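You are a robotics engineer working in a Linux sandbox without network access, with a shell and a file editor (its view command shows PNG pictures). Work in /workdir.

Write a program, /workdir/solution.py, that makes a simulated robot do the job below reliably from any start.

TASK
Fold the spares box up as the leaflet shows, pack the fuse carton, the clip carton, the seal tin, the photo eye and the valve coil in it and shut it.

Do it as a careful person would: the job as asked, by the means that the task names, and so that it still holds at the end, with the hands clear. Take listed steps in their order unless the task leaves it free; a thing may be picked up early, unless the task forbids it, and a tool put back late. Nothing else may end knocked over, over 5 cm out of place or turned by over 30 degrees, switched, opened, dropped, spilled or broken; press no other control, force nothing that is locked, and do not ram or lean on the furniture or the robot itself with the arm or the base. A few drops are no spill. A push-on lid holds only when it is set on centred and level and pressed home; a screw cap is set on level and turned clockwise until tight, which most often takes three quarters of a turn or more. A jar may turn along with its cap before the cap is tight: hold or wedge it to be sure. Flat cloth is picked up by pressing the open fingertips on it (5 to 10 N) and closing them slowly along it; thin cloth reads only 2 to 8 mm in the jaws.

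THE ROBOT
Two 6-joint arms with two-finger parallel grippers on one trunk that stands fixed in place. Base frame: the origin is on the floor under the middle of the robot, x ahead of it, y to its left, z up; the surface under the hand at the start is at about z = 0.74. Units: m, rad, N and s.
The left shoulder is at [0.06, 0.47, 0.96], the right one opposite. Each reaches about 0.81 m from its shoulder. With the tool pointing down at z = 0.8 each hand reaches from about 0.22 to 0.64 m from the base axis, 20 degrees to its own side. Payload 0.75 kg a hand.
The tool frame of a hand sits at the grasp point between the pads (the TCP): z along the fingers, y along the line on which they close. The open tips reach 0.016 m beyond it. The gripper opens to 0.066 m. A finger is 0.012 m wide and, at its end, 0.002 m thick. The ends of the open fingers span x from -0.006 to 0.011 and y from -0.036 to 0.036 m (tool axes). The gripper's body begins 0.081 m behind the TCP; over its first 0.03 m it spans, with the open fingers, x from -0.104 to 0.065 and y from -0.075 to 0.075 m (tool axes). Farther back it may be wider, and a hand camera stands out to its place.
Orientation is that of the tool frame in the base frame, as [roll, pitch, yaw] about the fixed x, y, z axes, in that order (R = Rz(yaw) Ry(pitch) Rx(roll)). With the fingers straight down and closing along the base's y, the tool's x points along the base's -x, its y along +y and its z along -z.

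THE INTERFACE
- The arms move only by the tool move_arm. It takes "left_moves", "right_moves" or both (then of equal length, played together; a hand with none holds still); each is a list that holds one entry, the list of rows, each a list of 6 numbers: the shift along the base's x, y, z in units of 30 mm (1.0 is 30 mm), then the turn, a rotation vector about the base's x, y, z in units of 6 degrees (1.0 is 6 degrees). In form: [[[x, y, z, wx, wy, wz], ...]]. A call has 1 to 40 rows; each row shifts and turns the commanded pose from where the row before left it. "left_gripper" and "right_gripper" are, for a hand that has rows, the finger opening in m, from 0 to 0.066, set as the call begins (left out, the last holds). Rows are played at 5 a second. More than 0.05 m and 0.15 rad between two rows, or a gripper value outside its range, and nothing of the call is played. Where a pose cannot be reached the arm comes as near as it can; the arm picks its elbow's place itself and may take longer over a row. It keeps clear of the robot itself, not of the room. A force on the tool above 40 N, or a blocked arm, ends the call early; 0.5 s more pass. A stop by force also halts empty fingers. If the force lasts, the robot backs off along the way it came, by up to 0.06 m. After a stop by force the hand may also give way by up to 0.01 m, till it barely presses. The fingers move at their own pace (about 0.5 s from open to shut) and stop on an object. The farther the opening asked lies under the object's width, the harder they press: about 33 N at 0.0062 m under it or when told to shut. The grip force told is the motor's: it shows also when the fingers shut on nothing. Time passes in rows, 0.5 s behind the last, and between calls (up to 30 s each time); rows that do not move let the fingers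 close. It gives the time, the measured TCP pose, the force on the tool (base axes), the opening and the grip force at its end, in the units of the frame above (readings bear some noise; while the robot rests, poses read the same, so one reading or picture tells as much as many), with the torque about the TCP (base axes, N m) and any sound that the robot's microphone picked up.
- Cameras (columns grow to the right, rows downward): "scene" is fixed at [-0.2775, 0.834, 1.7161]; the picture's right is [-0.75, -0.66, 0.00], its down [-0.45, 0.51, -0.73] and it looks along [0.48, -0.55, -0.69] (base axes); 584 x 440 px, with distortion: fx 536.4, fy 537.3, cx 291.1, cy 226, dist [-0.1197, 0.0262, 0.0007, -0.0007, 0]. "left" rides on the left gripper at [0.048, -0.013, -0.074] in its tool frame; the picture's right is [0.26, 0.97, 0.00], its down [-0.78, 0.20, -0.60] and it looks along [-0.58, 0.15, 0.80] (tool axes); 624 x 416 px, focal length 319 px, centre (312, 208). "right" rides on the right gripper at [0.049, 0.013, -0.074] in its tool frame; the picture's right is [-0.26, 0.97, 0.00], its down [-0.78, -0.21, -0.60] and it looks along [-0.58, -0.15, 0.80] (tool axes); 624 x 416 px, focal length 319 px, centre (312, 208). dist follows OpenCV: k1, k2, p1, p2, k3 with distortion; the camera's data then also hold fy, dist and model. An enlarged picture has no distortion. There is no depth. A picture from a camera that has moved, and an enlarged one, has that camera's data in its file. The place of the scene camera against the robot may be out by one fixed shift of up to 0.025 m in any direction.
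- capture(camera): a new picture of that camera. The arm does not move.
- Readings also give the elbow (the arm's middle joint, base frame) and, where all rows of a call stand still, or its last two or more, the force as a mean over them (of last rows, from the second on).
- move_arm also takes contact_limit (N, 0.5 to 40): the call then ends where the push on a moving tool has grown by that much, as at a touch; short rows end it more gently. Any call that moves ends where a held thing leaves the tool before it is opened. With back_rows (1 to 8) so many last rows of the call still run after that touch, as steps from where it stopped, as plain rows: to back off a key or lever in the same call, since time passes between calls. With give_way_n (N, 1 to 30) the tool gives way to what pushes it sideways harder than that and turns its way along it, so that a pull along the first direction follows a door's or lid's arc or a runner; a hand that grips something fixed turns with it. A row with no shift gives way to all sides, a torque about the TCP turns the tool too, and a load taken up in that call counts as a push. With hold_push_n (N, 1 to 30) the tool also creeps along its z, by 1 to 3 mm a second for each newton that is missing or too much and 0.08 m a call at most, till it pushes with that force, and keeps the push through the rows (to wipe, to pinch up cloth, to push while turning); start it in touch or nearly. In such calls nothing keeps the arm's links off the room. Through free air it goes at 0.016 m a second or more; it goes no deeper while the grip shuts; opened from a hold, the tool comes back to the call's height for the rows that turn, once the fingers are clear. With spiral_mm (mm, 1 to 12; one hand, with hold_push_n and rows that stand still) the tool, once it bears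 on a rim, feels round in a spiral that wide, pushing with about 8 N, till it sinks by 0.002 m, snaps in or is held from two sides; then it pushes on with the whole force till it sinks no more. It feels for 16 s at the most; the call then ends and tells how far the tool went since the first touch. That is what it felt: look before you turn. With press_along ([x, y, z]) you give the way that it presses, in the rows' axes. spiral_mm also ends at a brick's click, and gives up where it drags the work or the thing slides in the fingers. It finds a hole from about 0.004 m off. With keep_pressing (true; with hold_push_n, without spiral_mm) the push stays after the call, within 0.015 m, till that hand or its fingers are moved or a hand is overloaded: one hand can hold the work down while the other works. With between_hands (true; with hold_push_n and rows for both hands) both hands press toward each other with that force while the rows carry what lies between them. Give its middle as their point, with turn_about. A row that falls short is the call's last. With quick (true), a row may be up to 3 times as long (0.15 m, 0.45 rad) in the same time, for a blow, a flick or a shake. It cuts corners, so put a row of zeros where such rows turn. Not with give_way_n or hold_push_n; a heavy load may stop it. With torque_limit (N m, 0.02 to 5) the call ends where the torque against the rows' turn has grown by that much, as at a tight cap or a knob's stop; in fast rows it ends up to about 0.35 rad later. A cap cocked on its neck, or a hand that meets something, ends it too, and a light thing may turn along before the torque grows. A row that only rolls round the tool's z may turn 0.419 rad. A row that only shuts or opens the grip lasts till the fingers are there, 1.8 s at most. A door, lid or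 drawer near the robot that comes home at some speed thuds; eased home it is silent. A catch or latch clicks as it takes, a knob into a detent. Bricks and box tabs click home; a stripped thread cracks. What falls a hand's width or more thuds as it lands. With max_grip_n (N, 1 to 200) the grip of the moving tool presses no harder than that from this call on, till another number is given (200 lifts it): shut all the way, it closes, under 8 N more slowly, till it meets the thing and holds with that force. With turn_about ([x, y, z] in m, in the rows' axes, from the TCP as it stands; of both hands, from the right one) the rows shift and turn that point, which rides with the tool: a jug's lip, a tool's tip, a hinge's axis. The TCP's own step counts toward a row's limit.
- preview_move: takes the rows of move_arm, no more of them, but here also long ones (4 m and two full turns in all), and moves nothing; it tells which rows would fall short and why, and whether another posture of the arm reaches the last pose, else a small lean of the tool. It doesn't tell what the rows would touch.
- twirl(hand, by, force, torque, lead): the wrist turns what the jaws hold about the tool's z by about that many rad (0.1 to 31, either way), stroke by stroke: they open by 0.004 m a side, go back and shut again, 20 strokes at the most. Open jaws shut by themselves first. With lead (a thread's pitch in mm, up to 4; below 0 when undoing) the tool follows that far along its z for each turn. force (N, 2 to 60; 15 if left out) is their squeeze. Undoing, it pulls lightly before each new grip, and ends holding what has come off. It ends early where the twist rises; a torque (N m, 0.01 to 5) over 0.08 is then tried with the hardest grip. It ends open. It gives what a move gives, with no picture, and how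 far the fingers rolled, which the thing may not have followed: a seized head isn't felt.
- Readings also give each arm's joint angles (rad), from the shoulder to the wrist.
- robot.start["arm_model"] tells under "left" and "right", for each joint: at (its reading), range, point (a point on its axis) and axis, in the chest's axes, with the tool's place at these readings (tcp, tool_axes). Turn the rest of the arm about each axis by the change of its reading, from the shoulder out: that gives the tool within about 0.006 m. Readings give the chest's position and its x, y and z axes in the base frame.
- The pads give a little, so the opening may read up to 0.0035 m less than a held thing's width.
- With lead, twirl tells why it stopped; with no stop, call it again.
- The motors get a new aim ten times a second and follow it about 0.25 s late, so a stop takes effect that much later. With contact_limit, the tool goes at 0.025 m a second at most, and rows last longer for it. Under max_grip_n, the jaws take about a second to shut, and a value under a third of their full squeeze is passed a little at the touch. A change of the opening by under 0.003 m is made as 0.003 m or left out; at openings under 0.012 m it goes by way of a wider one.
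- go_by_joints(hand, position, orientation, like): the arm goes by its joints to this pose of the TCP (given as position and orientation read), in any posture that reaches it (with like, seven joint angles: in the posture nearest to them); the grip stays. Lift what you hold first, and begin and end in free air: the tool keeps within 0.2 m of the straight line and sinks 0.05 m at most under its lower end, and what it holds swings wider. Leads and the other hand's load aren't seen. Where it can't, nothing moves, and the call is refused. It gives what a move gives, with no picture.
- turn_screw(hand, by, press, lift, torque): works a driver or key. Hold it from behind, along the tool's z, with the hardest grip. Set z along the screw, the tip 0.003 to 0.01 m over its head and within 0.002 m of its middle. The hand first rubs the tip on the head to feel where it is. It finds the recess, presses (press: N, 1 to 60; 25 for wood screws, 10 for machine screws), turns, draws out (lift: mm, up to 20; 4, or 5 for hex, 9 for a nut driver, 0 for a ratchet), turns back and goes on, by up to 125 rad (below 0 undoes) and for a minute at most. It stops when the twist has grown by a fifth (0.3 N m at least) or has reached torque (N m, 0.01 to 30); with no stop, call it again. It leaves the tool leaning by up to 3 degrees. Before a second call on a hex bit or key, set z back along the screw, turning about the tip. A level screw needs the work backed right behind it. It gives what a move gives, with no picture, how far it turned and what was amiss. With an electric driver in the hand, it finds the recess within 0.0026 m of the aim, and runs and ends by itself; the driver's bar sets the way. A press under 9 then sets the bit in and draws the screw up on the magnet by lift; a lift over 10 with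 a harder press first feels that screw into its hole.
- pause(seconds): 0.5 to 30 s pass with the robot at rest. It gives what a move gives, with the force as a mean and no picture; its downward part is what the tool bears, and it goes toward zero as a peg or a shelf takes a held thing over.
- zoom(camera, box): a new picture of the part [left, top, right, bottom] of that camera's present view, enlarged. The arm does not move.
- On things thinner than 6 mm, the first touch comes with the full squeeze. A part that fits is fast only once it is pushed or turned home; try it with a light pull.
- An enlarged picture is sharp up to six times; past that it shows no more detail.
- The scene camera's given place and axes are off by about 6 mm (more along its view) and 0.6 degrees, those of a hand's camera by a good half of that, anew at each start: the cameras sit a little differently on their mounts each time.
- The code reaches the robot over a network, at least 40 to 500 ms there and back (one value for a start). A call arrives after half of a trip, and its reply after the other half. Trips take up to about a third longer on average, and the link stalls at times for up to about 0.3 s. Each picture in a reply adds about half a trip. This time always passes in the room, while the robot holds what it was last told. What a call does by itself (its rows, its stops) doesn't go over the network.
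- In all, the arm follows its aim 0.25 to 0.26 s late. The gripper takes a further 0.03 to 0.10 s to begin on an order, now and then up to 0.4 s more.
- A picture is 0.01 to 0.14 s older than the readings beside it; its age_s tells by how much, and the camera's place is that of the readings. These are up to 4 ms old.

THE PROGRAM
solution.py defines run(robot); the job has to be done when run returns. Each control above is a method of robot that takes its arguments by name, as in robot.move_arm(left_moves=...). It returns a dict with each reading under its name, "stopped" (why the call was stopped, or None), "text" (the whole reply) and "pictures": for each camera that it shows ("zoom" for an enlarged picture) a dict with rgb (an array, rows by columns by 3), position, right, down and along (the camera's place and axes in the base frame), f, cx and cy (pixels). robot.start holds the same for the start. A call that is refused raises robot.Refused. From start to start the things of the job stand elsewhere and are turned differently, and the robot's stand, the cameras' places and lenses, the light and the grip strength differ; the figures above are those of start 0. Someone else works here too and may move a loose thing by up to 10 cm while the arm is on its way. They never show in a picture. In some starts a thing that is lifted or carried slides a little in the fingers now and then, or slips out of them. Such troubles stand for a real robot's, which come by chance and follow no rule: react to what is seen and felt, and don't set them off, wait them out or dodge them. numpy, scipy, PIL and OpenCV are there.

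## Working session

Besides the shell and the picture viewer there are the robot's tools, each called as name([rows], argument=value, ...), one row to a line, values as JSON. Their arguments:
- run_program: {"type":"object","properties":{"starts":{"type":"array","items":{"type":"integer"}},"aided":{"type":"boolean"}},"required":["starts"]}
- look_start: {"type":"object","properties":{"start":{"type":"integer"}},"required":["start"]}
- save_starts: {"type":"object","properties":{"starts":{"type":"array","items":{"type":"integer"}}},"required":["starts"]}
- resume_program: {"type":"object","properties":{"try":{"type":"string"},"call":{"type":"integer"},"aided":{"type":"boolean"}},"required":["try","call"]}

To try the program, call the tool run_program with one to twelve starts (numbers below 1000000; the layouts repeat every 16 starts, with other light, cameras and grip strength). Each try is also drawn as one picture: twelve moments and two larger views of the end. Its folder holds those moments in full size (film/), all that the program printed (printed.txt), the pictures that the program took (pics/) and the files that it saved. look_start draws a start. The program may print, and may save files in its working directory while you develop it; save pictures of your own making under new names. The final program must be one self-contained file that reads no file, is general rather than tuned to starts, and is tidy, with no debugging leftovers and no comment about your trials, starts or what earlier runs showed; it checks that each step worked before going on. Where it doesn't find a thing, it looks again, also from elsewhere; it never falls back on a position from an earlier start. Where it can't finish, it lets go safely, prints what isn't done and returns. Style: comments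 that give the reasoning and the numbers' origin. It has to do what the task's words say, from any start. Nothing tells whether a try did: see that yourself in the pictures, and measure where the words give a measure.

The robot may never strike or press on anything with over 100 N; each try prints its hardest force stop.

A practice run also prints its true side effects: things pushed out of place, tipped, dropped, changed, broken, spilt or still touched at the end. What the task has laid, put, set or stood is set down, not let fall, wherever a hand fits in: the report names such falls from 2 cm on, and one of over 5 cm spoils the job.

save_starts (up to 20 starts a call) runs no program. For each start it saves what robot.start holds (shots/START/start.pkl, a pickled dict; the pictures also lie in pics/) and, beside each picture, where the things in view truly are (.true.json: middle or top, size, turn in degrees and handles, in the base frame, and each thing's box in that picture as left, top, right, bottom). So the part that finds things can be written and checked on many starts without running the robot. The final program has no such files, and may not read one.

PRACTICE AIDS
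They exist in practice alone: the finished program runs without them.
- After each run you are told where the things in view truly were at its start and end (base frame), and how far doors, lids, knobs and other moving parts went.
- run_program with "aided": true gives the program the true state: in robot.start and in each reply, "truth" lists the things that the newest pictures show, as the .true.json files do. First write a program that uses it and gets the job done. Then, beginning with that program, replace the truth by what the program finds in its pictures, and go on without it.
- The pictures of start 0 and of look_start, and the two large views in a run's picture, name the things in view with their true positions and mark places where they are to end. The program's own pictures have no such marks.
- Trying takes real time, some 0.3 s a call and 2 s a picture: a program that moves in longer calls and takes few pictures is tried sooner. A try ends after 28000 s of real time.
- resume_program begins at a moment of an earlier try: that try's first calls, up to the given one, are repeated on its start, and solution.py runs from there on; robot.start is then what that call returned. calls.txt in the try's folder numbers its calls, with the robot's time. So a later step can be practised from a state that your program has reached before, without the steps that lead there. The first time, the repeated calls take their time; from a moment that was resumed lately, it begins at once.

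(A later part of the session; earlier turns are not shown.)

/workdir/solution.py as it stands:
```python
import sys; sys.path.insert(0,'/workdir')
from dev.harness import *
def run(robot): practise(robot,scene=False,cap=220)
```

```bash
cd /workdir; cat src/d_box.py src/e_sight.py
```

```text
# ----------------------------------------------------------------------------------- the box
# Measured on pictures of the flat blank. The box's frame has its origin under the middle of
# the base, y toward the lid and x away from the robot. Hinges lie in the middle of the card.

CARD = 3.0
SIDE_X, END_Y, EAR_Y = 96.4, 81.6, 78.2  # hinges of the sides, the end walls and the ears
TOP_Y, INNER_Y, EDGE_Y = 134.7, 141.5, 192.8  # the front wall's two further hinges, its edge
LID_Y, FLAP_Y, WING_X = 134.5, 287.6, 92.0
SIDE_HEIGHT, WING_DEPTH, FLAP_DEPTH = 53.6, 45.0, 44.4
NEAR, FAR = -1, 1
FRONT, BACK = -1, 1

Panel = namedtuple('Panel', 'parent hinge axis outline')


def side(u):
    return 'near side' if u == NEAR else 'far side'


def ear(u, v):
    return side(u).replace('side', 'front ear' if v == FRONT else 'back ear')


def wing(u):
    return side(u).replace('side', 'wing')


def blank_panels():
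    def whole(*half):
        return [*half, *[(-x, y) for x, y in half[::-1]]]

    panels = {
        'base': (None, (0, 0), X, whole((SIDE_X, -END_Y), (SIDE_X, END_Y))),
        'front wall': ('base', (0, -END_Y), -X, whole((98, -TOP_Y), (98, -END_Y))),
        'wall top': ('front wall', (0, -TOP_Y), -X, whole((94.2, -INNER_Y), (94.2, -TOP_Y))),
        'inner wall': ('wall top', (0, -INNER_Y), -X, whole((91.3, -EDGE_Y), (94.2, -INNER_Y))),
        'back wall': ('base', (0, END_Y), X, whole((96.6, END_Y), (96.6, LID_Y))),
        'lid': ('back wall', (0, LID_Y), X, whole((WING_X, LID_Y), (WING_X, FLAP_Y))),
        'flap': ('lid', (0, FLAP_Y), X, whole((87, FLAP_Y), (75.6, FLAP_Y + FLAP_DEPTH))),
    }
    for u in (NEAR, FAR):
        panels[side(u)] = ('base', (u * SIDE_X, 0), -u * Y, vec(u, 1) * [
            (SIDE_X, -EAR_Y), (150, -EAR_Y), (150, EAR_Y), (SIDE_X, EAR_Y)])
        for v in (FRONT, BACK):
            panels[ear(u, v)] = (side(u), (0, v * EAR_Y), v * X, vec(u, v) * [
                (99.5, EAR_Y), (148, EAR_Y), (148, 118), (138, 138.2), (99.5, 138.2)])
        panels[wing(u)] = ('lid', (u * WING_X, 0), -u * Y, vec(u, 1) * [
            (WING_X, 139), (110, 147), (125, 165), (137, 189.7), (137, 263), (WING_X, 279.5)])
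        panels[side(u).replace('side', 'tab')] = ('inner wall', (0, 0), X, vec(u, -1) * [
            (36, EDGE_Y), (37.5, 195.8), (69.5, 195.8), (71, EDGE_Y)])
    return {name: Panel(parent, vec(*hinge, CARD / 2), axis, np.array(outline, float))
            for name, (parent, hinge, axis, outline) in panels.items()}


PANELS = blank_panels()
HINGES = [name for name in PANELS if name != 'base' and 'tab' not in name]
EARS = [name for name in HINGES if name.endswith(' ear')]
STOPPED = ('front wall', 'wall top', 'back wall', 'lid')  # other panels keep these from going past square


def rims(outline):
    """Start, end and outward normal of each edge of a convex outline."""
    for a, b in zip(outline, np.roll(outline, -1, axis=0)):
        normal = unit(vec(b[1] - a[1], a[0] - b[0]))
        yield a, b, normal * np.sign(normal @ (a - outline.mean(axis=0)))


def panel_points(outline):
    """Points all over a panel, for keeping the hands clear of it."""
    grid = np.array(list(product(*map(np.arange, outline.min(axis=0), outline.max(axis=0), (9, 9)))))
    for a, _, normal in rims(outline):
        grid = grid[(grid - a) @ normal <= 0]
    points = np.vstack([grid] + [np.linspace(a, b, int(length(b - a) / 5) + 2) for a, b, _ in rims(outline)])
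    return np.c_[points, np.full(len(points), CARD / 2)]


POINTS = {name: panel_points(panel.outline) for name, panel in PANELS.items()}


class Box:
    """Where the box lies (x, y, yaw) and how far its creases are folded."""

    def __init__(self, place, angles=None):
        self.place = np.array(place, float)
        self.angles = dict.fromkeys(HINGES, 0.0) | (angles or {})
        # 1 with the lid to the robot's left. The blank is symmetric, so the other case is
        # the same job in a mirror.
        self.hand = 1 if np.cos(self.place[2]) > 0 else -1

    def changed(self, angles=None, place=None):
        box = Box(self.place if place is None else place, self.angles | (angles or {}))
        box.hand = self.hand
        return box

    def frame(self):
        return on_table(*self.place) @ np.diag([self.hand, 1, 1, 1])

    def point(self, p):
        return apply(self.frame(), p)

    def along(self, v):
        return self.frame()[:3, :3] @ v

    def frames(self):
        frames = {'base': self.frame()}
        for name, panel in list(PANELS.items())[1:]:
            fold = np.radians(self.angles.get(name, 0)) * panel.axis
            frames[name] = frames[panel.parent] @ turn_about(panel.hinge, fold)
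        return frames

    def cloud(self):
        return np.vstack([apply(T, POINTS[name]) for name, T in self.frames().items()])


def on_lid(back, lid, r, depth=0):
    """The point r from the lid's hinge and depth to its inside, with these two creases folded."""
    return (vec(0, END_Y, CARD / 2) + (LID_Y - END_Y) * ray(back)
            + r * ray(back + lid) + depth * ray(back + lid + 90))


def on_inner_wall(front, roll, r, share):
    """A point on the inner wall's outside; the wall top takes that share of the whole roll."""
    point = (vec(0, END_Y, CARD / 2) + (TOP_Y - END_Y) * ray(front)
             + (INNER_Y - TOP_Y) * ray(front + min(90, share * roll))
             + r * ray(front + roll) - CARD / 2 * ray(front + roll + 90))
    return point * (1, -1, 1)
# ------------------------------------------------------------------------------------- sight
# Only the hand cameras are used: they share the errors of the arms that carry them.

GOOD_SHARE = 0.65  # of an outline that has to match; the rest may lie in shade or before other things
Sighting = namedtuple('Sighting', 'arm q camera covariance share')


class View:
    """A hand camera's picture, with the table's colour taken as neutral."""

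    def __init__(self, picture, arm, tint=None):
        self.arm, self.q, self.camera = arm, arm.q, arm.camera()
        self.f, self.centre = picture['f'], vec(picture['cx'], picture['cy']) - 0.5
        rgb = cv2.GaussianBlur(picture['rgb'].astype(np.float32), (0, 0), 0.7) + 4
        self.size = vec(rgb.shape[1], rgb.shape[0])
        self.tint = table_tint(rgb) if tint is None else tint
        rgb = rgb / self.tint
        self.rgb = rgb / np.percentile(rgb.mean(axis=2), 70)  # the camera sets its own exposure
        self.light = np.log(self.rgb.mean(axis=2))
        self.warmth = np.log(rgb[..., 0] / rgb[..., 2])  # 0 on the table and 0.5 on card, even in shade

    def project(self, points):
        """Pixels of points given in the camera's frame."""
        return self.centre + self.f * points[..., :2] / np.maximum(points[..., 2:], 1)

    def rays(self, pixels):
        return np.concatenate([(pixels - self.centre) / self.f, np.ones_like(pixels[..., :1])], axis=-1)

    def ground(self, pixels, height=0):
        """Where the pixels' rays meet a level at that height."""
        rays = self.rays(pixels) @ self.camera[:3, :3].T
        return self.camera[:3, 3] + rays * (height - self.camera[2, 3]) / np.minimum(rays[..., 2:], -0.01)

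    def sample(self, pixels):
        """Warmth and light at the pixels, and whether they show card or table.

        What is dark is the robot and tells nothing, nor does what lies off the picture.
        """
        at = np.moveaxis(pixels, -1, 0)[::-1]
        warmth = map_coordinates(self.warmth, at, order=1)
        light = map_coordinates(self.light, at, order=1, cval=-9)
        # Light thrown back by the card warms the black fingers a little, and shaded card far more.
        card = (warmth > 0.22 - 0.17 * np.minimum(light, 0)) & (warmth < 1.0) & (light > -1.7)
        return warmth, light, card, (warmth < 0.17) & (light > -0.7)


def table_tint(rgb):
    """The colour of the table: the largest bright thing in view that has next to no colour."""
    pixels = rgb[::4, ::4].reshape(-1, 3)
    pixels = pixels[pixels.mean(axis=1) > np.median(pixels.mean(axis=1))]
    warmth = np.log(pixels[:, 0] / pixels[:, 2])
    tint = np.median(pixels[warmth < np.percentile(warmth, 15) + 0.08], axis=0)
    return tint / tint.mean()


def rim_points():
    """Panel number, place and outward normal of points 7 mm apart on all rims."""
    rows = []
    for k, panel in enumerate(PANELS.values()):
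        for a, b, normal in rims(panel.outline):
            n = int(length(b - a) / 7)
            rows += [(k, *(a + (b - a) * (i + 0.5) / n), CARD / 2, *normal, 0) for i in range(n)]
    rows = np.array(rows)
    return rows[:, 0].astype(int), rows[:, 1:4], rows[:, 4:]


RIM_PANEL, RIM_POINT, RIM_NORMAL = rim_points()
# Each panel as the planes that bound it: normal and distance.
FACES = [np.array([(0, 0, 1, CARD), (0, 0, -1, 0)] + [(*n, 0, n @ a) for a, _, n in rims(panel.outline)])
         for panel in PANELS.values()]


def seen_frames(box, camera):
    return inverse(camera) @ np.array(list(box.frames().values()))


def card_depth(frames, rays):
    """How far ahead of the camera each ray first meets card; infinite where it does not."""
    depth = np.full(len(rays), np.inf)
    for T, faces in zip(frames, FACES):
        normals = T[:3, :3] @ faces[:, :3].T
        slopes = rays @ normals
        crossings = (faces[:, 3] + T[:3, 3] @ normals) / np.where(slopes == 0, 1e-9, slopes)
        enter = np.where(slopes < 0, crossings, 0).max(axis=1)
        leave = np.where(slopes >= 0, crossings, np.inf).min(axis=1)
        depth = np.where(enter < leave, np.minimum(depth, enter), depth)
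    return depth


class Edges:
    """The rims that a view should show: against the table (outline) or against farther card."""

    def __init__(self, view, frames):
        R, origin = frames[RIM_PANEL, :3, :3], frames[RIM_PANEL, :3, 3]
        middle = np.einsum('nij,nj->ni', R, RIM_POINT) + origin
        outward = np.einsum('nij,nj->ni', R, RIM_NORMAL)
        # Of a rim's two corners, the one counts where a face in view meets a hidden one.
        corner = -CARD / 2 * np.sign((middle * R[:, :, 2]).sum(axis=1) * (middle * outward).sum(axis=1))
        points = middle + corner[:, None] * R[:, :, 2]
        pixels = view.project(points)
        normals = unit((view.project(points + np.cross(outward, R[:, :, 2])) - pixels)[:, ::-1] * (1, -1) + 1e-9)
        normals *= np.sign((normals * (pixels - view.project(middle - outward))).sum(axis=1))[:, None]
        keep = np.flatnonzero((points[:, 2] > 40) & (abs(pixels - view.centre) < view.size / 2 - 4).all(axis=1))
        inside, outside = (card_depth(frames, view.rays(pixels[keep] + step * normals[keep])) - points[keep, 2]
                           for step in (-0.5, 3))
        shown = (inside > -5) & (outside > 10)
        keep = keep[shown]
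        self.view, self.panels, self.outline = view, RIM_PANEL[keep], np.isinf(outside[shown])
        self.points = RIM_POINT[keep] + corner[keep, None] * UP
        self.pixels, self.normals = pixels[keep], normals[keep]

    def moved(self, frames):
        """How many pixels outward the edges would lie with the panels at these frames."""
        T = frames[self.panels]
        points = np.einsum('nij,nj->ni', T[:, :3, :3], self.points) + T[:, :3, 3]
        return ((self.view.project(points) - self.pixels) * self.normals).sum(axis=1)

    def match(self, reach):
        """Offset and strength (0 to 1) of the picture's best edge within reach of each point.

        The third result tells which points are not hidden by the robot.
        """
        steps = np.arange(-reach - 4, reach + 5)
        warmth, light, card, table = self.view.sample(
            self.pixels[:, None] + steps[:, None] * self.normals[:, None])
        outline = (warmth[:, 2:-4] - warmth[:, 4:-2]) / 0.15 * (card[:, :-6] & table[:, 6:])
        shading = abs(light[:, 2:-4] - light[:, 4:-2]) / 0.12 * (card[:, :-6] & card[:, 6:])
        edge = np.where(self.outline[:, None], outline, shading)
        k = 1 + np.argmax(edge[:, 1:-1] * (1 - 0.5 * (steps[4:-4] / reach) ** 2), axis=1)
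        before, peak, after = (edge[np.arange(len(k)), k + i] for i in (-1, 0, 1))
        between = np.clip((after - before) / np.maximum(4 * peak - 2 * before - 2 * after, 1e-6), -1, 1)
        known = (card | table)[:, [reach, reach + 8]].all(axis=1)
        return steps[k + 3] + between, np.clip(peak, 0, 1) ** 2, known

    def agreement(self):
        """For each point in plain view, how well the picture bears it out (0 to 1)."""
        offsets, strength, known = self.match(3)
        return (strength / (1 + (offsets / 2.5) ** 4))[known], self.outline[known]


def fit_edges(view, model, x, expected, spread, reaches):
    """The parameters for which the model's edges lie on the picture's, and their covariance.

    model(x) gives the panels' frames as the camera sees them. Edges are sought ever nearer.
    """
    for reach in reaches:
        edges = Edges(view, model(x))
        offsets, strength, _ = edges.match(reach)
        J = jacobian(lambda x: edges.moved(model(x)), x, spread / 1000)
        step, noise = np.zeros(len(x)), reach / 5
        for _ in range(6):
            # Neighbouring points err together, so eight of them count as one.
            weights = strength / (noise ** 2 + (offsets - J @ step) ** 2) / 8
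            certainty = J.T @ (J * weights[:, None]) + np.diag(spread ** -2.0)
            step = np.linalg.solve(certainty, J.T @ (weights * offsets) - (x - expected) / spread ** 2)
        x = x + step
    return x, np.linalg.inv(certainty)


def outline_share(view, frames):
    """How much of the outline in view lies where it should; nothing if too little is in view."""
    agreement, outline = Edges(view, frames).agreement()
    return agreement[outline].mean() if outline.sum() >= 25 else 0


def sight_blank(view, box):
    """Where the camera truly is against the flat blank."""
    def model(x):
        return seen_frames(box, view.camera @ nudge(x))

    x, covariance = fit_edges(view, model, np.zeros(6), 0, np.repeat((15, 0.06), 3), (40, 40, 24, 12, 6, 3, 2))
    camera = inverse(on_table(*box.place)) @ view.camera @ nudge(x)
    return Sighting(view.arm, view.q, camera, covariance, outline_share(view, model(x)))


def measure_box(view, box, unsure=()):
    """The box as the view shows it, starting from the expected one; or None.

    Creases that were folded before may have crept by 2 degrees. The unsure ones, just worked
    on, may stand anywhere. The calibrated camera is good to 0.5 mm and 0.1 degrees.
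    """
    names = [name for name in HINGES if name in unsure or box.angles[name]]
    expected = np.r_[np.zeros(6), box.place, [box.angles[name] for name in names]]
    spread = np.r_[np.repeat((0.5, 0.002), 3), 20, 20, 0.1, [15 if name in unsure else 2 for name in names]]

    def shape(x):
        return box.changed(dict(zip(names, x[9:])), x[6:9])

    def model(x):
        return seen_frames(shape(x), view.camera @ nudge(x[:6]))

    pixels = np.mgrid[:view.size[0]:6, :view.size[1]:6].reshape(2, -1).T
    _, _, card, table = view.sample(pixels)

    def score(x, k, angle):
        """Print on the card makes edges too, so it also counts what the shape would cover."""
        frames = model(np.r_[x[:k], angle, x[k + 1:]])
        covered = np.isfinite(card_depth(frames, view.rays(pixels)))
        return ((Edges(view, frames).agreement()[0] - 0.4).sum() - abs(angle - expected[k]) / 20
                + card[covered].sum() - 2 * table[covered].sum())

    x, _ = fit_edges(view, model, expected, expected, spread, (30, 16, 8, 4))
    for k, name in enumerate(names, 9):  # a panel comes before those that hang on it
        if name in unsure:
            least = -60 if name in EARS else 0
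            most = 93 if name in STOPPED else max(100, expected[k] + 40)
            x[k] = max([min(x[k], most), *np.arange(least, most, 3)], key=lambda angle: score(x, k, angle))
    x, _ = fit_edges(view, model, x, expected, spread, (5, 3, 3))
    return shape(x) if outline_share(view, model(x)) > GOOD_SHARE else None


def search_box(view, box, yaws):
    """Where a box of this shape may lie, best guess first, one for each yaw.

    The picture is laid onto the table in 4 mm cells and compared with the box's outline.
    """
    cell, corner = 4, vec(-200, -800)
    grid = corner + cell * np.indices((300, 400)).transpose(1, 2, 0)
    _, _, card, table = view.sample(view.project(apply(inverse(view.camera), np.dstack([grid, 0 * grid[..., 0]]))))
    evidence = card.astype(np.float32) - table
    lens, guesses = view.camera[:3, 3], []
    for yaw in yaws:
        shape = np.zeros((181, 181), np.uint8)
        for name, T in box.changed(place=(*box.place[:2], yaw)).frames().items():
            points = apply(T, POINTS[name])
            points = lens + (points - lens) * lens[2] / np.maximum(lens[2] - points[:, 2:], 50)
            cells = np.rint((points[:, :2] - box.place[:2]) / cell).astype(np.int32) + 90
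            cv2.fillConvexPoly(shape, cv2.convexHull(cells[:, ::-1].copy()), 1)
        pattern = 2 * shape.astype(np.float32) - cv2.dilate(shape, np.ones((13, 13)))  # card, ringed by table
        scores = cv2.matchTemplate(evidence, pattern, cv2.TM_CCORR)
        best = vec(*np.unravel_index(scores.argmax(), scores.shape))
        guesses.append((scores.max(), (*(corner + cell * (best + 90)), yaw)))
    return [place for _, place in sorted(guesses, reverse=True)]


# What an arm's calibration may be out by: joint offsets (the wrist's are the large ones),
# then shift and turn of its stand, then shift and turn of its camera.
ERROR_SPREAD = np.r_[0.012, 0.012, 0.012, 0.05, 0.05, 0.012, np.repeat((7, 0.008, 3, 0.007), 3)]


def calibration_views(arm, box, number):
    """Joint readings for views of the blank that tell most about the arm's errors."""
    random, candidates = np.random.default_rng(0), []
    for _ in range(5000):
        target = box.point((random.uniform(-90, 90), random.uniform(-140, 260), 0))
        heading = angle_about(UP, X, target - arm.shoulder) + random.uniform(-1.5, 1.5)
        R = rotation(heading * UP) @ rotation(random.uniform(2.4, np.pi) * Y) @ rotation(random.uniform(-3, 3) * UP)
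        lens = pose(R) @ arm.eye
        T = pose(R, target - random.uniform(220, 340) * lens[:3, 2] - lens[:3, 3])
        steep, free = lens[2, 2] < -0.65, T[2, 3] > 100 and 270 < T[0, 3] < box.place[0] + 50
        if steep and free and arm.ease(T) > 5:
            candidates.append(arm.solve(T))
        if len(candidates) == 70:
            break
    errors = arm.errors

    def slopes(q):
        def change(errors):
            arm.calibrate(errors)
            return twist(inverse(camera) @ arm.camera(q)) / np.repeat((1.5, 0.004), 3)

        arm.calibrate(errors)
        camera = arm.camera(q)
        return jacobian(change, errors, ERROR_SPREAD / 1000)

    gains = [J.T @ J for J in map(slopes, candidates)]
    arm.calibrate(errors)
    certainty, chosen = np.diag(ERROR_SPREAD ** -2), []
    for _ in range(min(number, len(candidates))):
        k = np.argmax([np.linalg.slogdet(certainty + gain)[1] for gain in gains])
        certainty = certainty + gains.pop(k)
        chosen.append(candidates.pop(k))
    return sorted(chosen, key=lambda q: q[5])


def adjust(arms, sightings, place):
    """Calibrate the arms so that all sightings of the blank agree.

    Returns where the blank lies, and by how many standard deviations each sighting is off.
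    """
    floor = np.diag(np.repeat((0.5, 0.0015), 3) ** 2)  # what no calibration explains: flex, reading steps
    scales = [np.linalg.cholesky(np.linalg.inv(s.covariance + floor)).T for s in sightings]
    spread = np.r_[ERROR_SPREAD, ERROR_SPREAD, 100, 100, 0.3]

    def misfit(x):
        for arm, errors in zip(arms, (x[:18], x[18:36])):
            arm.calibrate(errors)
        blank = on_table(*x[36:])
        return np.concatenate([(x - np.r_[np.zeros(36), place]) / spread] + [
            scale @ twist(inverse(blank @ s.camera) @ s.arm.camera(s.q)) for s, scale in zip(sightings, scales)])

    x = least_squares(misfit, np.r_[arms[0].errors, arms[1].errors, place],
                      loss='soft_l1', f_scale=2, x_scale=spread, ftol=1e-4).x
    return x[36:], length(misfit(x)[39:].reshape(-1, 6))


# The parts in the task's order. Size: of the coloured body, without plug or pins. Hue: in
# degrees, None for black. Slot: x and row in the box. Three narrow parts share the right row
# and two broad ones the left, which leaves room for a finger on both sides of each.
Part = namedtuple('Part', 'name size hue slot')
RED, ORANGE, GREEN, BLUE = 0, 23, 135, 220
PARTS = [Part('fuse carton', (56, 36, 20), RED, (0, -1)),
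         Part('clip carton', (60, 40, 20), BLUE, (32, 1)),
         Part('seal tin', (47, 47, 18), GREEN, (-32, 1)),
         Part('photo eye', (44, 30, 20), ORANGE, (48, -1)),
         Part('valve coil', (36, 30, 21), None, (-48, -1))]
Lie = namedtuple('Lie', 'pose size')  # the pose's origin is under the part's middle, x along it
AROUND = np.array([(cosd(a), sind(a)) for a in range(0, 360, 15)])


def is_round(size):
    return size[0] == size[1]


def corners(size):
    outline = AROUND if is_round(size) else product((-1, 1), repeat=2)
    return np.array([(x / 2, y / 2, z) for x, y in outline for z in (0, 1)]) * size


def colour_mask(view, hue):
    hues, saturation, value = cv2.split(cv2.cvtColor(view.rgb.astype(np.float32), cv2.COLOR_RGB2HSV))

    def near(hue, spread):
        return (abs((hues - hue + 180) % 360 - 180) < spread) & (saturation > 0.23) & (value > 0.1)

    if hue is None:
        return (value < 0.55) & (saturation * value < 0.12)
    if hue != ORANGE:
        return near(hue, 11 if hue == RED else 30)
    # The nearer a pixel comes to the card's hue of 31, the stronger its colour has to be.
    # Where red blurs into card it makes orange, too.
    return (near(hue, 11) & (saturation * value * (31 - hues) > 2.4)
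            & (cv2.dilate(near(RED, 11).astype(np.uint8), np.ones((5, 5))) == 0))


def measure_part(view, part):
    """How the part lies, from the blob of its colour whose hull fits its shape; or None."""
    mask = cv2.morphologyEx(colour_mask(view, part.hue).astype(np.uint8), cv2.MORPH_CLOSE, np.ones((3, 3)))
    to_camera, (long, broad, high) = inverse(view.camera), part.size
    best, lie = 1.8, None  # a blurred edge is off by up to 1 mm; a partly hidden part by more
    for contour in cv2.findContours(mask, cv2.RETR_EXTERNAL, cv2.CHAIN_APPROX_SIMPLE)[0]:
        hull = cv2.convexHull(contour)[:, 0].astype(float)
        middle = view.ground((hull.min(axis=0) + hull.max(axis=0)) / 2, high / 2)
        pixel = apply(to_camera, middle)[2] / view.f
        extent = np.ptp(hull, axis=0).max() * pixel
        within_reach = 170 < middle[0] < 760 and abs(middle[1]) < 660
        if not (within_reach and 0.8 * broad < extent < 2.2 * long and 0 < hull.min() and (hull < view.size - 1).all()):
            continue
        support = (hull @ AROUND.T).max(axis=0) + 0.5  # the hull joins the pixels' middles
        # A part that has fallen may lie on its side; that has to fit clearly better.
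        for size, handicap in ((part.size, 0), ((long, high, broad), 0.5)):
            def misfit(x, points=corners(size)):
                pixels = view.project(apply(to_camera @ on_table(*x), points))
                return ((pixels @ AROUND.T).max(axis=0) - support) * pixel

            for yaw in (0, 0.8, 1.6, 2.4):
                x = least_squares(misfit, (*middle[:2], yaw), x_scale=(1, 1, 0.05), ftol=1e-3, max_nfev=15).x
                error = np.sqrt(np.mean(misfit(x) ** 2)) + handicap
                if error < best:
                    best, lie = error, Lie(on_table(*x), size)
    return lie
```

```bash
cd /workdir; cat src/f_bench.py; cat dev/harness.py
```

```text
# --------------------------------------------------------------------------------- the bench

MIDDLE_X = 375.0  # both arms reach all of the box here, and the hands clear the robot's platform
PIN_FORCE = 18.0  # more than the crease's moment asks, yet safely under the robot's force stop


def finger_pose(box, tip, z, closing, width, camera):
    """One fingertip at tip and the other that far along the closing line; all in box axes."""
    closing = unit(box.along(closing))
    x = cross(closing, box.along(z))
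    R = tool_axes(cross(x, closing), x * np.sign(x @ box.along(camera)))
    return tip_at(box.point(tip) + closing * width / 2, R)


def leaning_pose(box, arm, tip, z, closing, width, camera, toward, least=0):
    """The same, with the wrist leant about the closing line as far as the arm's reach asks."""
    def at(lean):
        return finger_pose(box, tip, unit(z) * cosd(lean) - toward * sind(lean), closing, width, camera)

    leans = np.arange(least, 46, 5)
    return at(np.interp(20 - REACH, [-arm.span(at(lean)) for lean in leans], leans))


def grip_pose(box, tip, z, camera):
    """The middle between the fingertips at tip; all in box axes."""
    R = tool_axes(box.along(z), box.along(camera))
    return pose(R, box.point(tip) - R @ TIP)


def pressing_pose(arm, point, tilt, swing=0, roll=0):
    """Shut fingertips on the point, the wrist tilted toward the shoulder, the camera toward the robot."""
    away = rotation(swing * UP) @ unit((point - arm.shoulder) * (1, 1, 0))
    R = tool_axes(away * sind(tilt) - UP * cosd(tilt), arm.side * cross(away, UP))
    return tip_at(point, R @ rotation(arm.side * roll * UP))


def roomiest_press(arm, points, shift, obstacles):
    """The pose to press on one of the points that keeps clearest of the obstacles; or None.

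    It also has to be within reach once it is shifted so far.
    """
    best, chosen = -10, None  # the hand's shape errs on the large side
    for point, tilt, swing, roll in product(points, range(8, 49, 8), (0, -0.5, 0.5), np.arange(8) * np.pi / 4):
        T = pressing_pose(arm, point, tilt, swing, roll)
        margin = min(apply(T, BODY_POINTS)[:, 2].min(), clearance(T, 0, obstacles) - 5)
        for there in (T, shifted(T, shift)):
            ease = arm.ease(there, PIN_FORCE) if margin > best else 0
            margin = min(margin, ease) if ease > 0 else -99
        if margin > best:
            best, chosen = margin, T
    return chosen


def viewing_pose(arm, target, heading, slant, distance):
    """The target shows 15 degrees above the picture's middle, where no finger hides it."""
    sight = heading * sind(slant) - UP * cosd(slant)
    R = tool_axes(sight, -heading) @ tool_axes(arm.mount[:3, :3] @ vec(0, -sind(15), cosd(15)), X).T
    return pose(R, target - distance * sight - R @ arm.mount[:3, 3])


class Bench(Rig):
    """What is known of the box and the parts, and the moves that all steps share."""

    def __init__(self, robot):
        super().__init__(robot)
        self.box = None
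        self.near_x = None  # where a panel's edge is put to be pinched from the robot's side
        self.lies = {}  # how each part lay when it was last seen
        self.tints = {}
        self.pins = {}  # for an arm that pins the box, the step that it does so for

    def arm_at(self, end):
        """The arm on the side of the box's FRONT or BACK."""
        return self.left if end * self.box.hand > 0 else self.right

    def arm_near(self, point):
        return self.left if point[1] > 0 else self.right

    def other(self, arm):
        return self.right if arm is self.left else self.left

    # ---- getting about

    def way_out(self, arm, q):
        """Up until the box is cleared, then toward the arm's own side; the wrist stays as it is."""
        start = arm.tool(q)[:3, 3]
        top = self.box.cloud()[:, 2].max() if self.box else 0
        rise = max(0, max(120, top + 45) - start[2])
        aside = arm.side * 80 * np.clip((250 - arm.side * start[1]) / 150, 0, 1) * Y
        shares = np.linspace(0, 1, int(rise / 25) + 2)[1:] ** 1.4  # setting off gently
        shifts = [*np.outer(shares, rise * UP), rise * UP + aside / 2, rise * UP + aside]
        return [q := arm.carry(q, start + shift) for shift in shifts]

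    def travel(self, arm, T, width):
        self.pins.pop(arm, None)
        goal, = arm.follow([T])
        up, down = self.way_out(arm, arm.aim), self.way_out(arm, goal)[::-1]
        path = arm.glide(up[-1], down[0]) + down[1:] + [goal]
        if arm.aimed()[2, 3] > 200:
            path = arm.glide(arm.aim, down[0]) + down[1:] + [goal]
        elif abs(width - arm.width) > 3:  # the fingers move only once they are clear
            self.play({arm: up}, take_up=False)
        else:
            path = up + path
        self.play({arm: path}, {arm: width}, take_up=False, max_grip_n=200)

    def withdraw(self, *arms):
        """Hands that are near the box go up and to their own sides."""
        near = [arm for arm in arms if arm.aimed()[2, 3] < 115 or arm.side * arm.aimed()[1, 3] < 170]
        for arm in near:
            self.pins.pop(arm, None)
        if near:
            self.play({arm: self.way_out(arm, arm.aim) for arm in near}, take_up=False)

    def park(self, arm):
        self.travel(arm, pose(tool_axes(-UP, -X), (320, arm.side * 400, 260)), OPEN)

    def make_room(self, arm, poses):
        """Get the arm off the box and out of the way of these poses of the other hand."""
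        self.withdraw(arm)
        if min(clearance(T, OPEN, hand_points(arm.aimed(), OPEN)) for T in poses) < 25:
            self.park(arm)

    def let_go(self):
        """From any state: stop pushing, loosen the fingers, back off along them, withdraw."""
        self.pins.clear()
        for arm in self.arms:
            if arm.tool()[2, 3] < 200:
                self.relax(arm)
                loose = {arm: arm.width + 8} if arm.width > 1 else None
                away = arm.carry(arm.q, backed(arm.tool(), 40)[:3, 3])
                self.play({arm: [arm.q] * 2 + arm.glide(arm.q, away)}, loose, {arm: np.zeros(3)}, max_grip_n=200)
        self.withdraw(*self.arms)

    # ---- looking

    def view(self, arm):
        view = View(self.photograph(arm), arm, self.tints.get(arm))
        self.tints[arm] = view.tint  # from the first picture, which shows mostly table
        return view

    def views(self, arm, target, heading, distance, slants=(25, 15, 5, 35, 45)):
        """Pictures of the target, each from another side."""
        other = self.other(arm)
        obstacles = np.vstack([hand_points(other.aimed(), other.width)] + ([self.box.cloud()] if self.box else []))
        for turn in (0, 0.6, -0.6, 1.2, -1.2):
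            for slant in slants:
                T = viewing_pose(arm, target, rotation(turn * UP) @ heading, slant, distance)
                if T[0, 3] > 215 and arm.ease(T) > 0 and clearance(T, OPEN, obstacles) > 25:
                    self.travel(arm, T, OPEN)
                    yield self.view(arm)
                    break

    def see(self, end, y, expected=None, **how):
        """Measure the box about that y, with the arm at that end. expected: creases just worked."""
        arm, expected, before = self.arm_at(end), expected or {}, self.box
        self.box = box = before.changed(expected)

        def guesses(view):
            yield box
            for shape in (box, before)[:1 + bool(expected)]:  # it may have slid away instead of folding
                for place in search_box(view, shape, box.place[2] + np.radians(np.arange(-40, 41, 5)))[:2]:
                    yield shape.changed(place=place)

        for view in self.views(arm, box.point((0, y, 20)), -arm.side * Y, 320, **how):
            for guess in guesses(view):
                if found := measure_box(view, guess, expected):
                    self.box = found
                    return
        raise Trouble('the box is not to be made out')

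    def find_blank(self):
        for arm, x, y in ((self.left, 420, 30), (self.right, 420, -30), (self.left, 420, 200), (self.right, 420, -200)):
            for view in self.views(arm, vec(x, y, 0), X, 400):
                # The blank looks much the same end for end, so both ways round are tried.
                boxes = [Box(search_box(view, Box((x, y, 0)), np.radians(np.arange(start, start + 180, 5)))[0])
                         for start in (-90, 90)]
                sighting, box = max(((sight_blank(view, box), box) for box in boxes), key=lambda s: s[0].share)
                if sighting.share > GOOD_SHARE:
                    self.box = box
                    return sighting
            self.park(arm)
        raise Trouble('the blank is not to be found')

    def calibrate(self):
        """The first arm looks again at the end, which shows whether the blank has lain still."""
        for arm in sorted(self.arms, key=lambda arm: -arm.side * arm.tool()[1, 3]):
            self.park(arm)
            self.view(arm)
        for _ in range(3):
            sightings = [self.find_blank()]
            first, guess = sightings[0].arm, self.box.place
            for arm, number in ((first, 7), (self.other(first), 8), (first, 1)):
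                for q in calibration_views(arm, self.box, number):
                    self.play({arm: arm.glide(arm.aim, q) + [q]}, take_up=False)
                    sighting = sight_blank(self.view(arm), self.box)
                    if sighting.share > GOOD_SHARE:
                        sightings.append(sighting)
                    place, misfits = adjust(self.arms, sightings, guess)
                    self.box = Box(place)
                self.park(arm)
            if len(sightings) >= 13 and sightings[-1].arm is first and misfits.max() < 8:
                # The blank was laid where the table bears it and nothing is in its way.
                self.near_x = np.clip(place[0] - 150, 255, 275)
                return
        raise Trouble('the views of the blank do not agree')

    # ---- pinning and moving the box

    def press(self, arm, T, force):
        self.travel(arm, lifted(T, 12), 0)
        self.settle(arm, 3)
        arm.touch = TIP
        path = arm.line(lifted(T, 1), 5)
        shares = [0] * (len(path) - 1) + [0.15, 0.4, 0.7, 1]  # a push that came sooner would make it strike
        self.play({arm: path + path[-1:] * 3}, push={arm: np.outer(shares, -force * UP)})
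        if length(difference(arm.tool(), T)[:3]) > 15:
            raise Trouble('a hand does not come down to press')
        if arm.trim_press():
            self.bear_down(arm, force)

    def bear_down(self, arm, force):
        for _ in range(2):
            self.play({arm: [arm.aim]}, {arm: 0}, {arm: -force * UP}, take_up=False)
            if not arm.trim_press():
                return

    def drag(self, steps, forces):
        """Pressing hands take along what they press on, in short legs, pulling harder where they lag.

        The table holds back with 0.3 of their press, and a fingertip would slip at twice that.
        The pull starts at half of it: the arms are soft, and too much would carry them far past.
        """
        pulls = {arm: 0.15 * forces[arm] * unit(poses[-1][:3, 3] - arm.aimed()[:3, 3] + 1e-6) * (1, 1, 0)
                 for arm, poses in steps.items()}
        rows = max(map(len, steps.values()))
        for k in range(0, rows + 20, 5):
            self.play({arm: arm.follow(poses[k:k + 5] or poses[-1:]) for arm, poses in steps.items()},
                      push={arm: pulls[arm] - forces[arm] * UP for arm in steps}, take_up=k == 0)
            lags = {arm: difference(arm.tool(), arm.aimed())[:3] * (1, 1, 0) for arm in steps}
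            if k + 5 >= rows and max(map(length, lags.values())) < 5:
                break
            for arm, lag in lags.items():
                arm.trim_press()
                pull = pulls[arm] + 0.7 * arm.spring(lag) * (1, 1, 0)
                pulls[arm] = pull * min(1, 0.6 * forces[arm] / length(pull))
        for arm, lag in lags.items():  # it stays where it has got to
            arm.aim = arm.carry(arm.aim, arm.aimed()[:3, 3] - lag)

    def slide(self, arm, shift, force):
        shares = np.linspace(0, 1, int(length(shift) / 10) + 2)
        self.drag({arm: [shifted(arm.aimed(), share * shift) for share in shares]}, {arm: force})

    def square(self, goal):
        """Both hands press the blank, on base and lid, and bring it to the goal."""
        start = self.box.place
        spots = {self.arm_at(FRONT): (0, -30, CARD), self.arm_at(BACK): (0, 200, CARD)}

        def pressing(arm, share):
            point = self.box.changed(place=start + share * (goal - start)).point(spots[arm])
            tilts = np.arange(5, 61, 5)
            spans = [-arm.span(pressing_pose(arm, point, tilt)) for tilt in tilts]
            return pressing_pose(arm, point, np.interp(45 - REACH, spans, tilts))

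        # A hand that hardly moves is the pivot. Pressing hard, it would brake the other.
        ways = {arm: length(difference(pressing(arm, 0), pressing(arm, 1))[:3]) + 1 for arm in spots}
        forces = {arm: 7 + 11 * way / max(ways.values()) for arm, way in ways.items()}
        for arm in self.arms:
            self.park(arm)
        for arm in spots:
            self.press(arm, pressing(arm, 0), forces[arm])
        shares = np.linspace(0, 1, int(max(ways.values()) / 8) + 3)[1:]
        self.drag({arm: [lifted(pressing(arm, share), 1) for share in shares] for arm in spots}, forces)
        self.box = self.box.changed(place=goal)
        self.withdraw(*self.arms)
        self.see(FRONT, -60)

    def squared_place(self, x, y):
        """The place at x and y, square to the robot; y counts toward the lid."""
        return vec(x, y * self.box.hand, np.pi * np.round(self.box.place[2] / np.pi))

    def set_up(self, step, end, look_at, x, y, spots, hands, folds=(), turned=9):
        """Bring the box to x, y for the arm at that end to work on, and pin it with the other.

        hands(box) gives poses of the working hand, and folds are states of the box, that the
        pinning hand has to keep clear of.
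        """
        worker, arm, goal = self.arm_at(end), self.arm_at(-end), self.squared_place(x, y)
        for _ in range(5):
            shift = self.box.changed(place=goal).point(look_at * Y) - self.box.point(look_at * Y)
            pinned = self.pins.get(arm) == step and arm.force[2] > 3
            # A pinned box may stray a little farther before it is worth the trouble.
            askew = abs(self.box.place[2] - goal[2]) > np.radians(turned + 3 * pinned)
            if pinned and not askew and length(shift) < 12:
                return
            if not pinned and not askew:
                self.pins.pop(arm, None)
                there = self.box.changed(place=self.box.place + shift)
                obstacles = np.vstack([hand_points(T, OPEN) for T in hands(there)]
                                      + [there.changed(fold).cloud() for fold in [{}, *folds]])
                T = roomiest_press(arm, [there.point((*spot, CARD)) for spot in spots], -shift,
                                   obstacles[obstacles[:, 2] > 8][::2])
                if T is not None:
                    self.make_room(worker, [shifted(T, 120 * UP - shift), shifted(T, -shift), T])
                    self.press(arm, shifted(T, -shift), PIN_FORCE)
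                    self.pins[arm] = step
            if askew or self.pins.get(arm) != step:
                self.square(goal)
                continue
            if length(shift) > 9:
                before = arm.tool()
                self.slide(arm, shift, 15)
                self.bear_down(arm, PIN_FORCE)
                self.box = self.box.changed(place=self.box.place + difference(before, arm.tool())[:3] * (1, 1, 0))
            self.see(end, look_at)
            tip = apply(inverse(self.box.frame()) @ arm.tool(), TIP)
            if length(tip[:2] - spots).min() > 18:  # the box has slid from under the fingers
                self.withdraw(arm)
        if self.pins.get(arm) != step:
            raise Trouble('the box does not come into place')

    def until(self, done, step, tries, look_again):
        """Repeat a step, which begins from whatever state it finds, until its work is done."""
        reason = f'it is not done after {tries} tries'
        for attempt in range(tries):
            if done():
                return
            try:
                step(attempt)
            except Trouble as trouble:
                reason = str(trouble)
                self.let_go()
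                look_again()
        if not done():
            raise Trouble(reason)

    def recheck(self, end, y, *names):
        """For until(): a look that takes these creases as unknown."""
        return lambda: self.see(end, y, {name: self.box.angles[name] for name in names})
"""practice harness: solution.py = 'from dev.harness import *; def run(robot): practise(robot, ...)'"""
import copy,sys,os,pickle,time,traceback,gzip; sys.path.insert(0,'/workdir')
import numpy as np, kit
from kit import *
np.set_printoptions(linewidth=220,suppress=True,legacy='1.25')
S=dict(every={},bench=None,n=0,last={},shown={},oracle=False,gauge=np.zeros(3),seen=0,scene=True,step='')
class Counter:
    def __init__(s,robot): s._r=robot; s.start=robot.start; s.Refused=robot.Refused
    def __getattr__(s,k):
        f=getattr(s._r,k)
        def g(**kw):
            if S['n']>S.get('cap',1e9): S['cap']=1e9; raise RuntimeError('call cap')
            S['n']+=1; r=f(**kw); S['last']=r; S['every'].update(truth(r)); log_call(k,kw,r); return r
        return g
def log(*a):
    with open('log.txt','a') as f: print(*a,file=f)
def truth(r=None): return {t['name'].replace('spares box ','').replace('spares box','base'):t for t in (r or S['last']).get('truth',[])}
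def true_name(n,hand):
    for u,w in ((NEAR,'near'),(FAR,'far')):
        if n.startswith(w): return ('left' if u*hand<0 else 'right')+n[len(w):].replace('wing','lid wing')
    return 'lid flap' if n=='flap' else n
def true_angles(hand,t): return {n:t[true_name(n,hand)]['now'] for n in HINGES if true_name(n,hand) in t}
def true_place(box,t):
    A=[];B=[]
    for n,p in (('front wall',(0,-END_Y)),('back wall',(0,END_Y)),('near side',(-SIDE_X,0)),('far side',(SIDE_X,0))):
        if true_name(n,box.hand) in t: A.append((p[0]*box.hand,p[1])); B.append(1000*np.array(t[true_name(n,box.hand)]['pivot'][:2]))
    if len(A)<2: return None
    A=np.array(A);B=np.array(B); a=A-A.mean(0); b=B-B.mean(0)
    y=np.arctan2((a[:,0]*b[:,1]-a[:,1]*b[:,0]).sum(),(a*b).sum()); y=box.place[2]+wrapped(y-box.place[2])
    return np.r_[B.mean(0)-rotation(y*UP)[:2,:2]@A.mean(0),y]
def short(n): return ''.join(w[0] for w in n.split()) if ' ' in n else n
def log_call(kind,kw,r):
    b=S['bench']
    if b is None or kind in('capture','zoom'): return
    st=[f.name+':%d'%f.lineno for f in traceback.extract_stack() if f.filename.endswith('kit.py') and f.name not in('send','order','play','note','go','squeeze','pause','until','step','<lambda>','settle')]
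    if kind=='pause' and st and st[-1].startswith('photo'): return
    out='%d %.0fs %s'%(S['n'],r.get('clock',0),'>'.join(st[-2:]))+(' pause' if kind=='pause' else '')
    for a in b.arms:
        if a.name+'_moves' in kw:
            a=copy.copy(a); a.read(r); T=a.tool(); tips=apply(T,[low_corner(T[:3,:3])+k*a.width/2*Y for k in ((1,-1) if a.width>3 else (0,))])
            if b.box: tips=apply(inverse(b.box.frame()),tips)
            out+=' | %s %s e%.1f w%.0f/%.0f F%s'%(a.name[0],tips.ravel().round().astype(int).tolist(),length(difference(T,a.aimed())[:3]),a.width,r.get(a.name+'_grip_force',0),a.force.round().astype(int).tolist())
    if b.box:
        t=truth(r); now={short(n):round(v) for n,v in true_angles(b.box.hand,t).items()}
        if 'base' in t: now['B']=(*(np.array(t['base']['centre'])*1000).round().astype(int).tolist(),int(t['base']['yaw']),t['base']['tilt'])
        out+=' '+' '.join('%s=%s'%(k,v) for k,v in now.items() if S['shown'].get(k,0)!=v); S['shown'].update(now)
    log(out.replace(', ',','),r.get('heard') or '',('STOP '+r['stopped'][:70]) if r.get('stopped') else '')
def scene(b):
    t={**S['every'],**truth()}
    if S['scene'] and 'truth' in S['last']: t={**t,**truth(b.robot.capture(camera='scene'))}
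    return t
def zoom(b,p=(0,0,30),size=200):
    pic=S['scene_pic']; C=np.stack([pic['right'],pic['down'],pic['along']],1); c=C.T@((b.box.point(p)+TABLE_HEIGHT*UP)/1000-pic['position'])
    u,v=pic['f']*c[:2]/c[2]+(pic['cx'],pic['cy']); h=size/1000*pic['f']/c[2]
    b.robot.zoom(camera='scene',box=[int(max(0,u-h)),int(max(0,v-h*.75)),int(min(583,u+h)),int(min(439,v+h*.75))])
def dump(kind,**d):
    S['seen']+=1; os.makedirs('data',exist_ok=True); pickle.dump(d,open('data/%03d_%s.pkl'%(S['n'],kind),'wb'))
_init=View.__init__
def init(s,picture,arm,tint=None):
    _init(s,picture,arm,tint); s.raw=dict(picture=picture,camera=s.camera,tint=s.tint,arm=arm.name,q=s.q,errors=arm.errors); s.t=truth(); s.n=S['n']
    if type(S['robot']).__name__!='Fake': dump('view',raw=s.raw,truth=s.t,gauge=S['gauge'],step=S['step'],box=S['bench'].box)
View.__init__=init
_mb=kit.measure_box
def mb(view,box,unsure=()):
    if type(S['robot']).__name__=='Fake': return box
    found=_mb(view,box,unsure); t=scene(S['bench']); true=None
    if t:
        p=true_place(box,t); true=box.changed(true_angles(box.hand,t),None if p is None else p+S['gauge'])
    dump('box',view=view.n,box=box,unsure=list(unsure),true=true,found=found)
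    f=found or box; names=[n for n in HINGES if n in unsure or (true and abs(f.angles[n]-true.angles[n])>3)]
    log('  SEE',view.n,'ok' if found else 'NONE',(f.place*[1,1,57.3]).round(1),'err',((f.place-true.place)*[1,1,57.3]).round(1) if true else '',' '.join('%s %.0f'%(n,f.angles[n])+('(%.0f)'%true.angles[n] if true else '') for n in names))
    if S['oracle'] and true:
        true.angles={n:(v if abs(v)>0.8 else 0.0) for n,v in true.angles.items()}; return true
    return found
kit.measure_box=mb
_mp=kit.measure_part
def mp(view,part):
    if type(S['robot']).__name__=='Fake': return S['robot'].part(view,part)
    lie=_mp(view,part); t=view.t.get(part.name)
    if lie:
        e=''
        if t: e='err %s yaw %.0f'%((lie.pose[:2,3]-1000*np.array(t['centre'][:2])-S['gauge'][:2]).round(1),np.degrees(wrapped(2*(np.arctan2(lie.pose[1,0],lie.pose[0,0])-np.radians(t['yaw'])))/2))
        log('  PART',view.n,part.name,lie.pose[:2,3].round(),lie.size if lie.size!=part.size else '',e)
    return lie
kit.measure_part=mp
_sb=kit.sight_blank
def sb(view,box):
    if type(S['robot']).__name__=='Fake': return Sighting(view.arm,view.q,inverse(on_table(*S['robot'].place))@view.camera,np.eye(6)*1e-8,1-abs(box.hand-Box(S['robot'].place).hand)/2)
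    s=_sb(view,box); log('  BLANK',view.n,'share %.2f'%s.share,box.place.round(2)); return s
kit.sight_blank=sb
_tr=Trouble.__init__
def tri(s,*a):
    _tr(s,*a); log('  TROUBLE',a,[f.name+':%d'%f.lineno for f in traceback.extract_stack() if f.filename.endswith('kit.py')][-4:])
Trouble.__init__=tri
_send=Rig.send
def send(b,*a):
    r=_send(b,*a)
    if r=='by force': log('  SILENT STOP')
    return r
Rig.send=send
_see=Bench.see
def see(b,*a,**k):
    _see(b,*a,**k)
    if type(S['robot']).__name__!='Fake': checkpoint(b,'c%d'%S['n'],quiet=True)
Bench.see=see
def checkpoint(b,name,quiet=False):
    rb=b.robot; b.robot=None; pickle.dump((b,{k:S[k] for k in('n','gauge','scene_pic','shown')}),open('%s.ckpt'%name,'wb')); b.robot=rb; quiet or log('CKPT',name,'call',S['n'])
def begin(robot,resume=None,oracle=False,scene=True):
    S.update(robot=robot,oracle=oracle,scene=scene)
    if isinstance(resume,list):
        def off(c):
            b,d=pickle.load(open('/workdir/runs/%s/%s.ckpt'%c,'rb')); return sum(abs(a.q-np.array(robot.start[a.name+'_joint angles'])[JOINTS]).sum() for a in b.arms)
        resume=min(resume,key=off); print('resume',resume,round(off(resume),3))
    if resume:
        b,d=pickle.load(open('/workdir/runs/%s/%s.ckpt'%resume,'rb')); S.update(d); b.robot=Counter(robot)
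    else: b=Bench(Counter(robot)); S['scene_pic']={k:v for k,v in robot.start['pictures']['scene'].items() if k!='rgb'}
    S['bench']=b
    for a in b.arms: a.__dict__.setdefault('push',-18*UP*a.load.any()); a.__dict__.setdefault('grip',0)
    if type(robot).__name__=='Fake': robot.adopt(b)
    return b
def practise(robot,resume=None,first=0,last=99,oracle=False,scene=True,skip=(),cap=200):
    b=begin(robot,resume,oracle,scene); done=[]; T0=time.time()
    for k,(what,step,*args) in enumerate(STEPS):
        if k<first or k>last or k in skip: continue
        log('=====',k,what); S['step']=what; n=S['n']; S['cap']=n+cap; t0=time.time()
        try: step(b,*args)
        except Trouble as t:
            print('FAILED',k,what,t); break
        except Exception:
            print('CRASH',k,what,traceback.format_exc()[-700:]); break
        if k==0 and 'truth' in S['last']:
            p=true_place(b.box,{**S['every'],**globals()['scene'](b)}); S['gauge']=np.zeros(3) if p is None else b.box.place-p; log('gauge',S['gauge'].round(3),[a.errors.round(3) for a in b.arms])
        checkpoint(b,k+1); done.append('%d:%d'%(k,S['n']-n))
    S['cap']=1e9; print('real %.0f s'%(time.time()-T0),'calls',' '.join(done),'total',S['n'])
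    if last==99:
        b.let_go()
        for a in b.arms: b.park(a)
        b.pause(10)
    if b.box: zoom(b)
    return b
```

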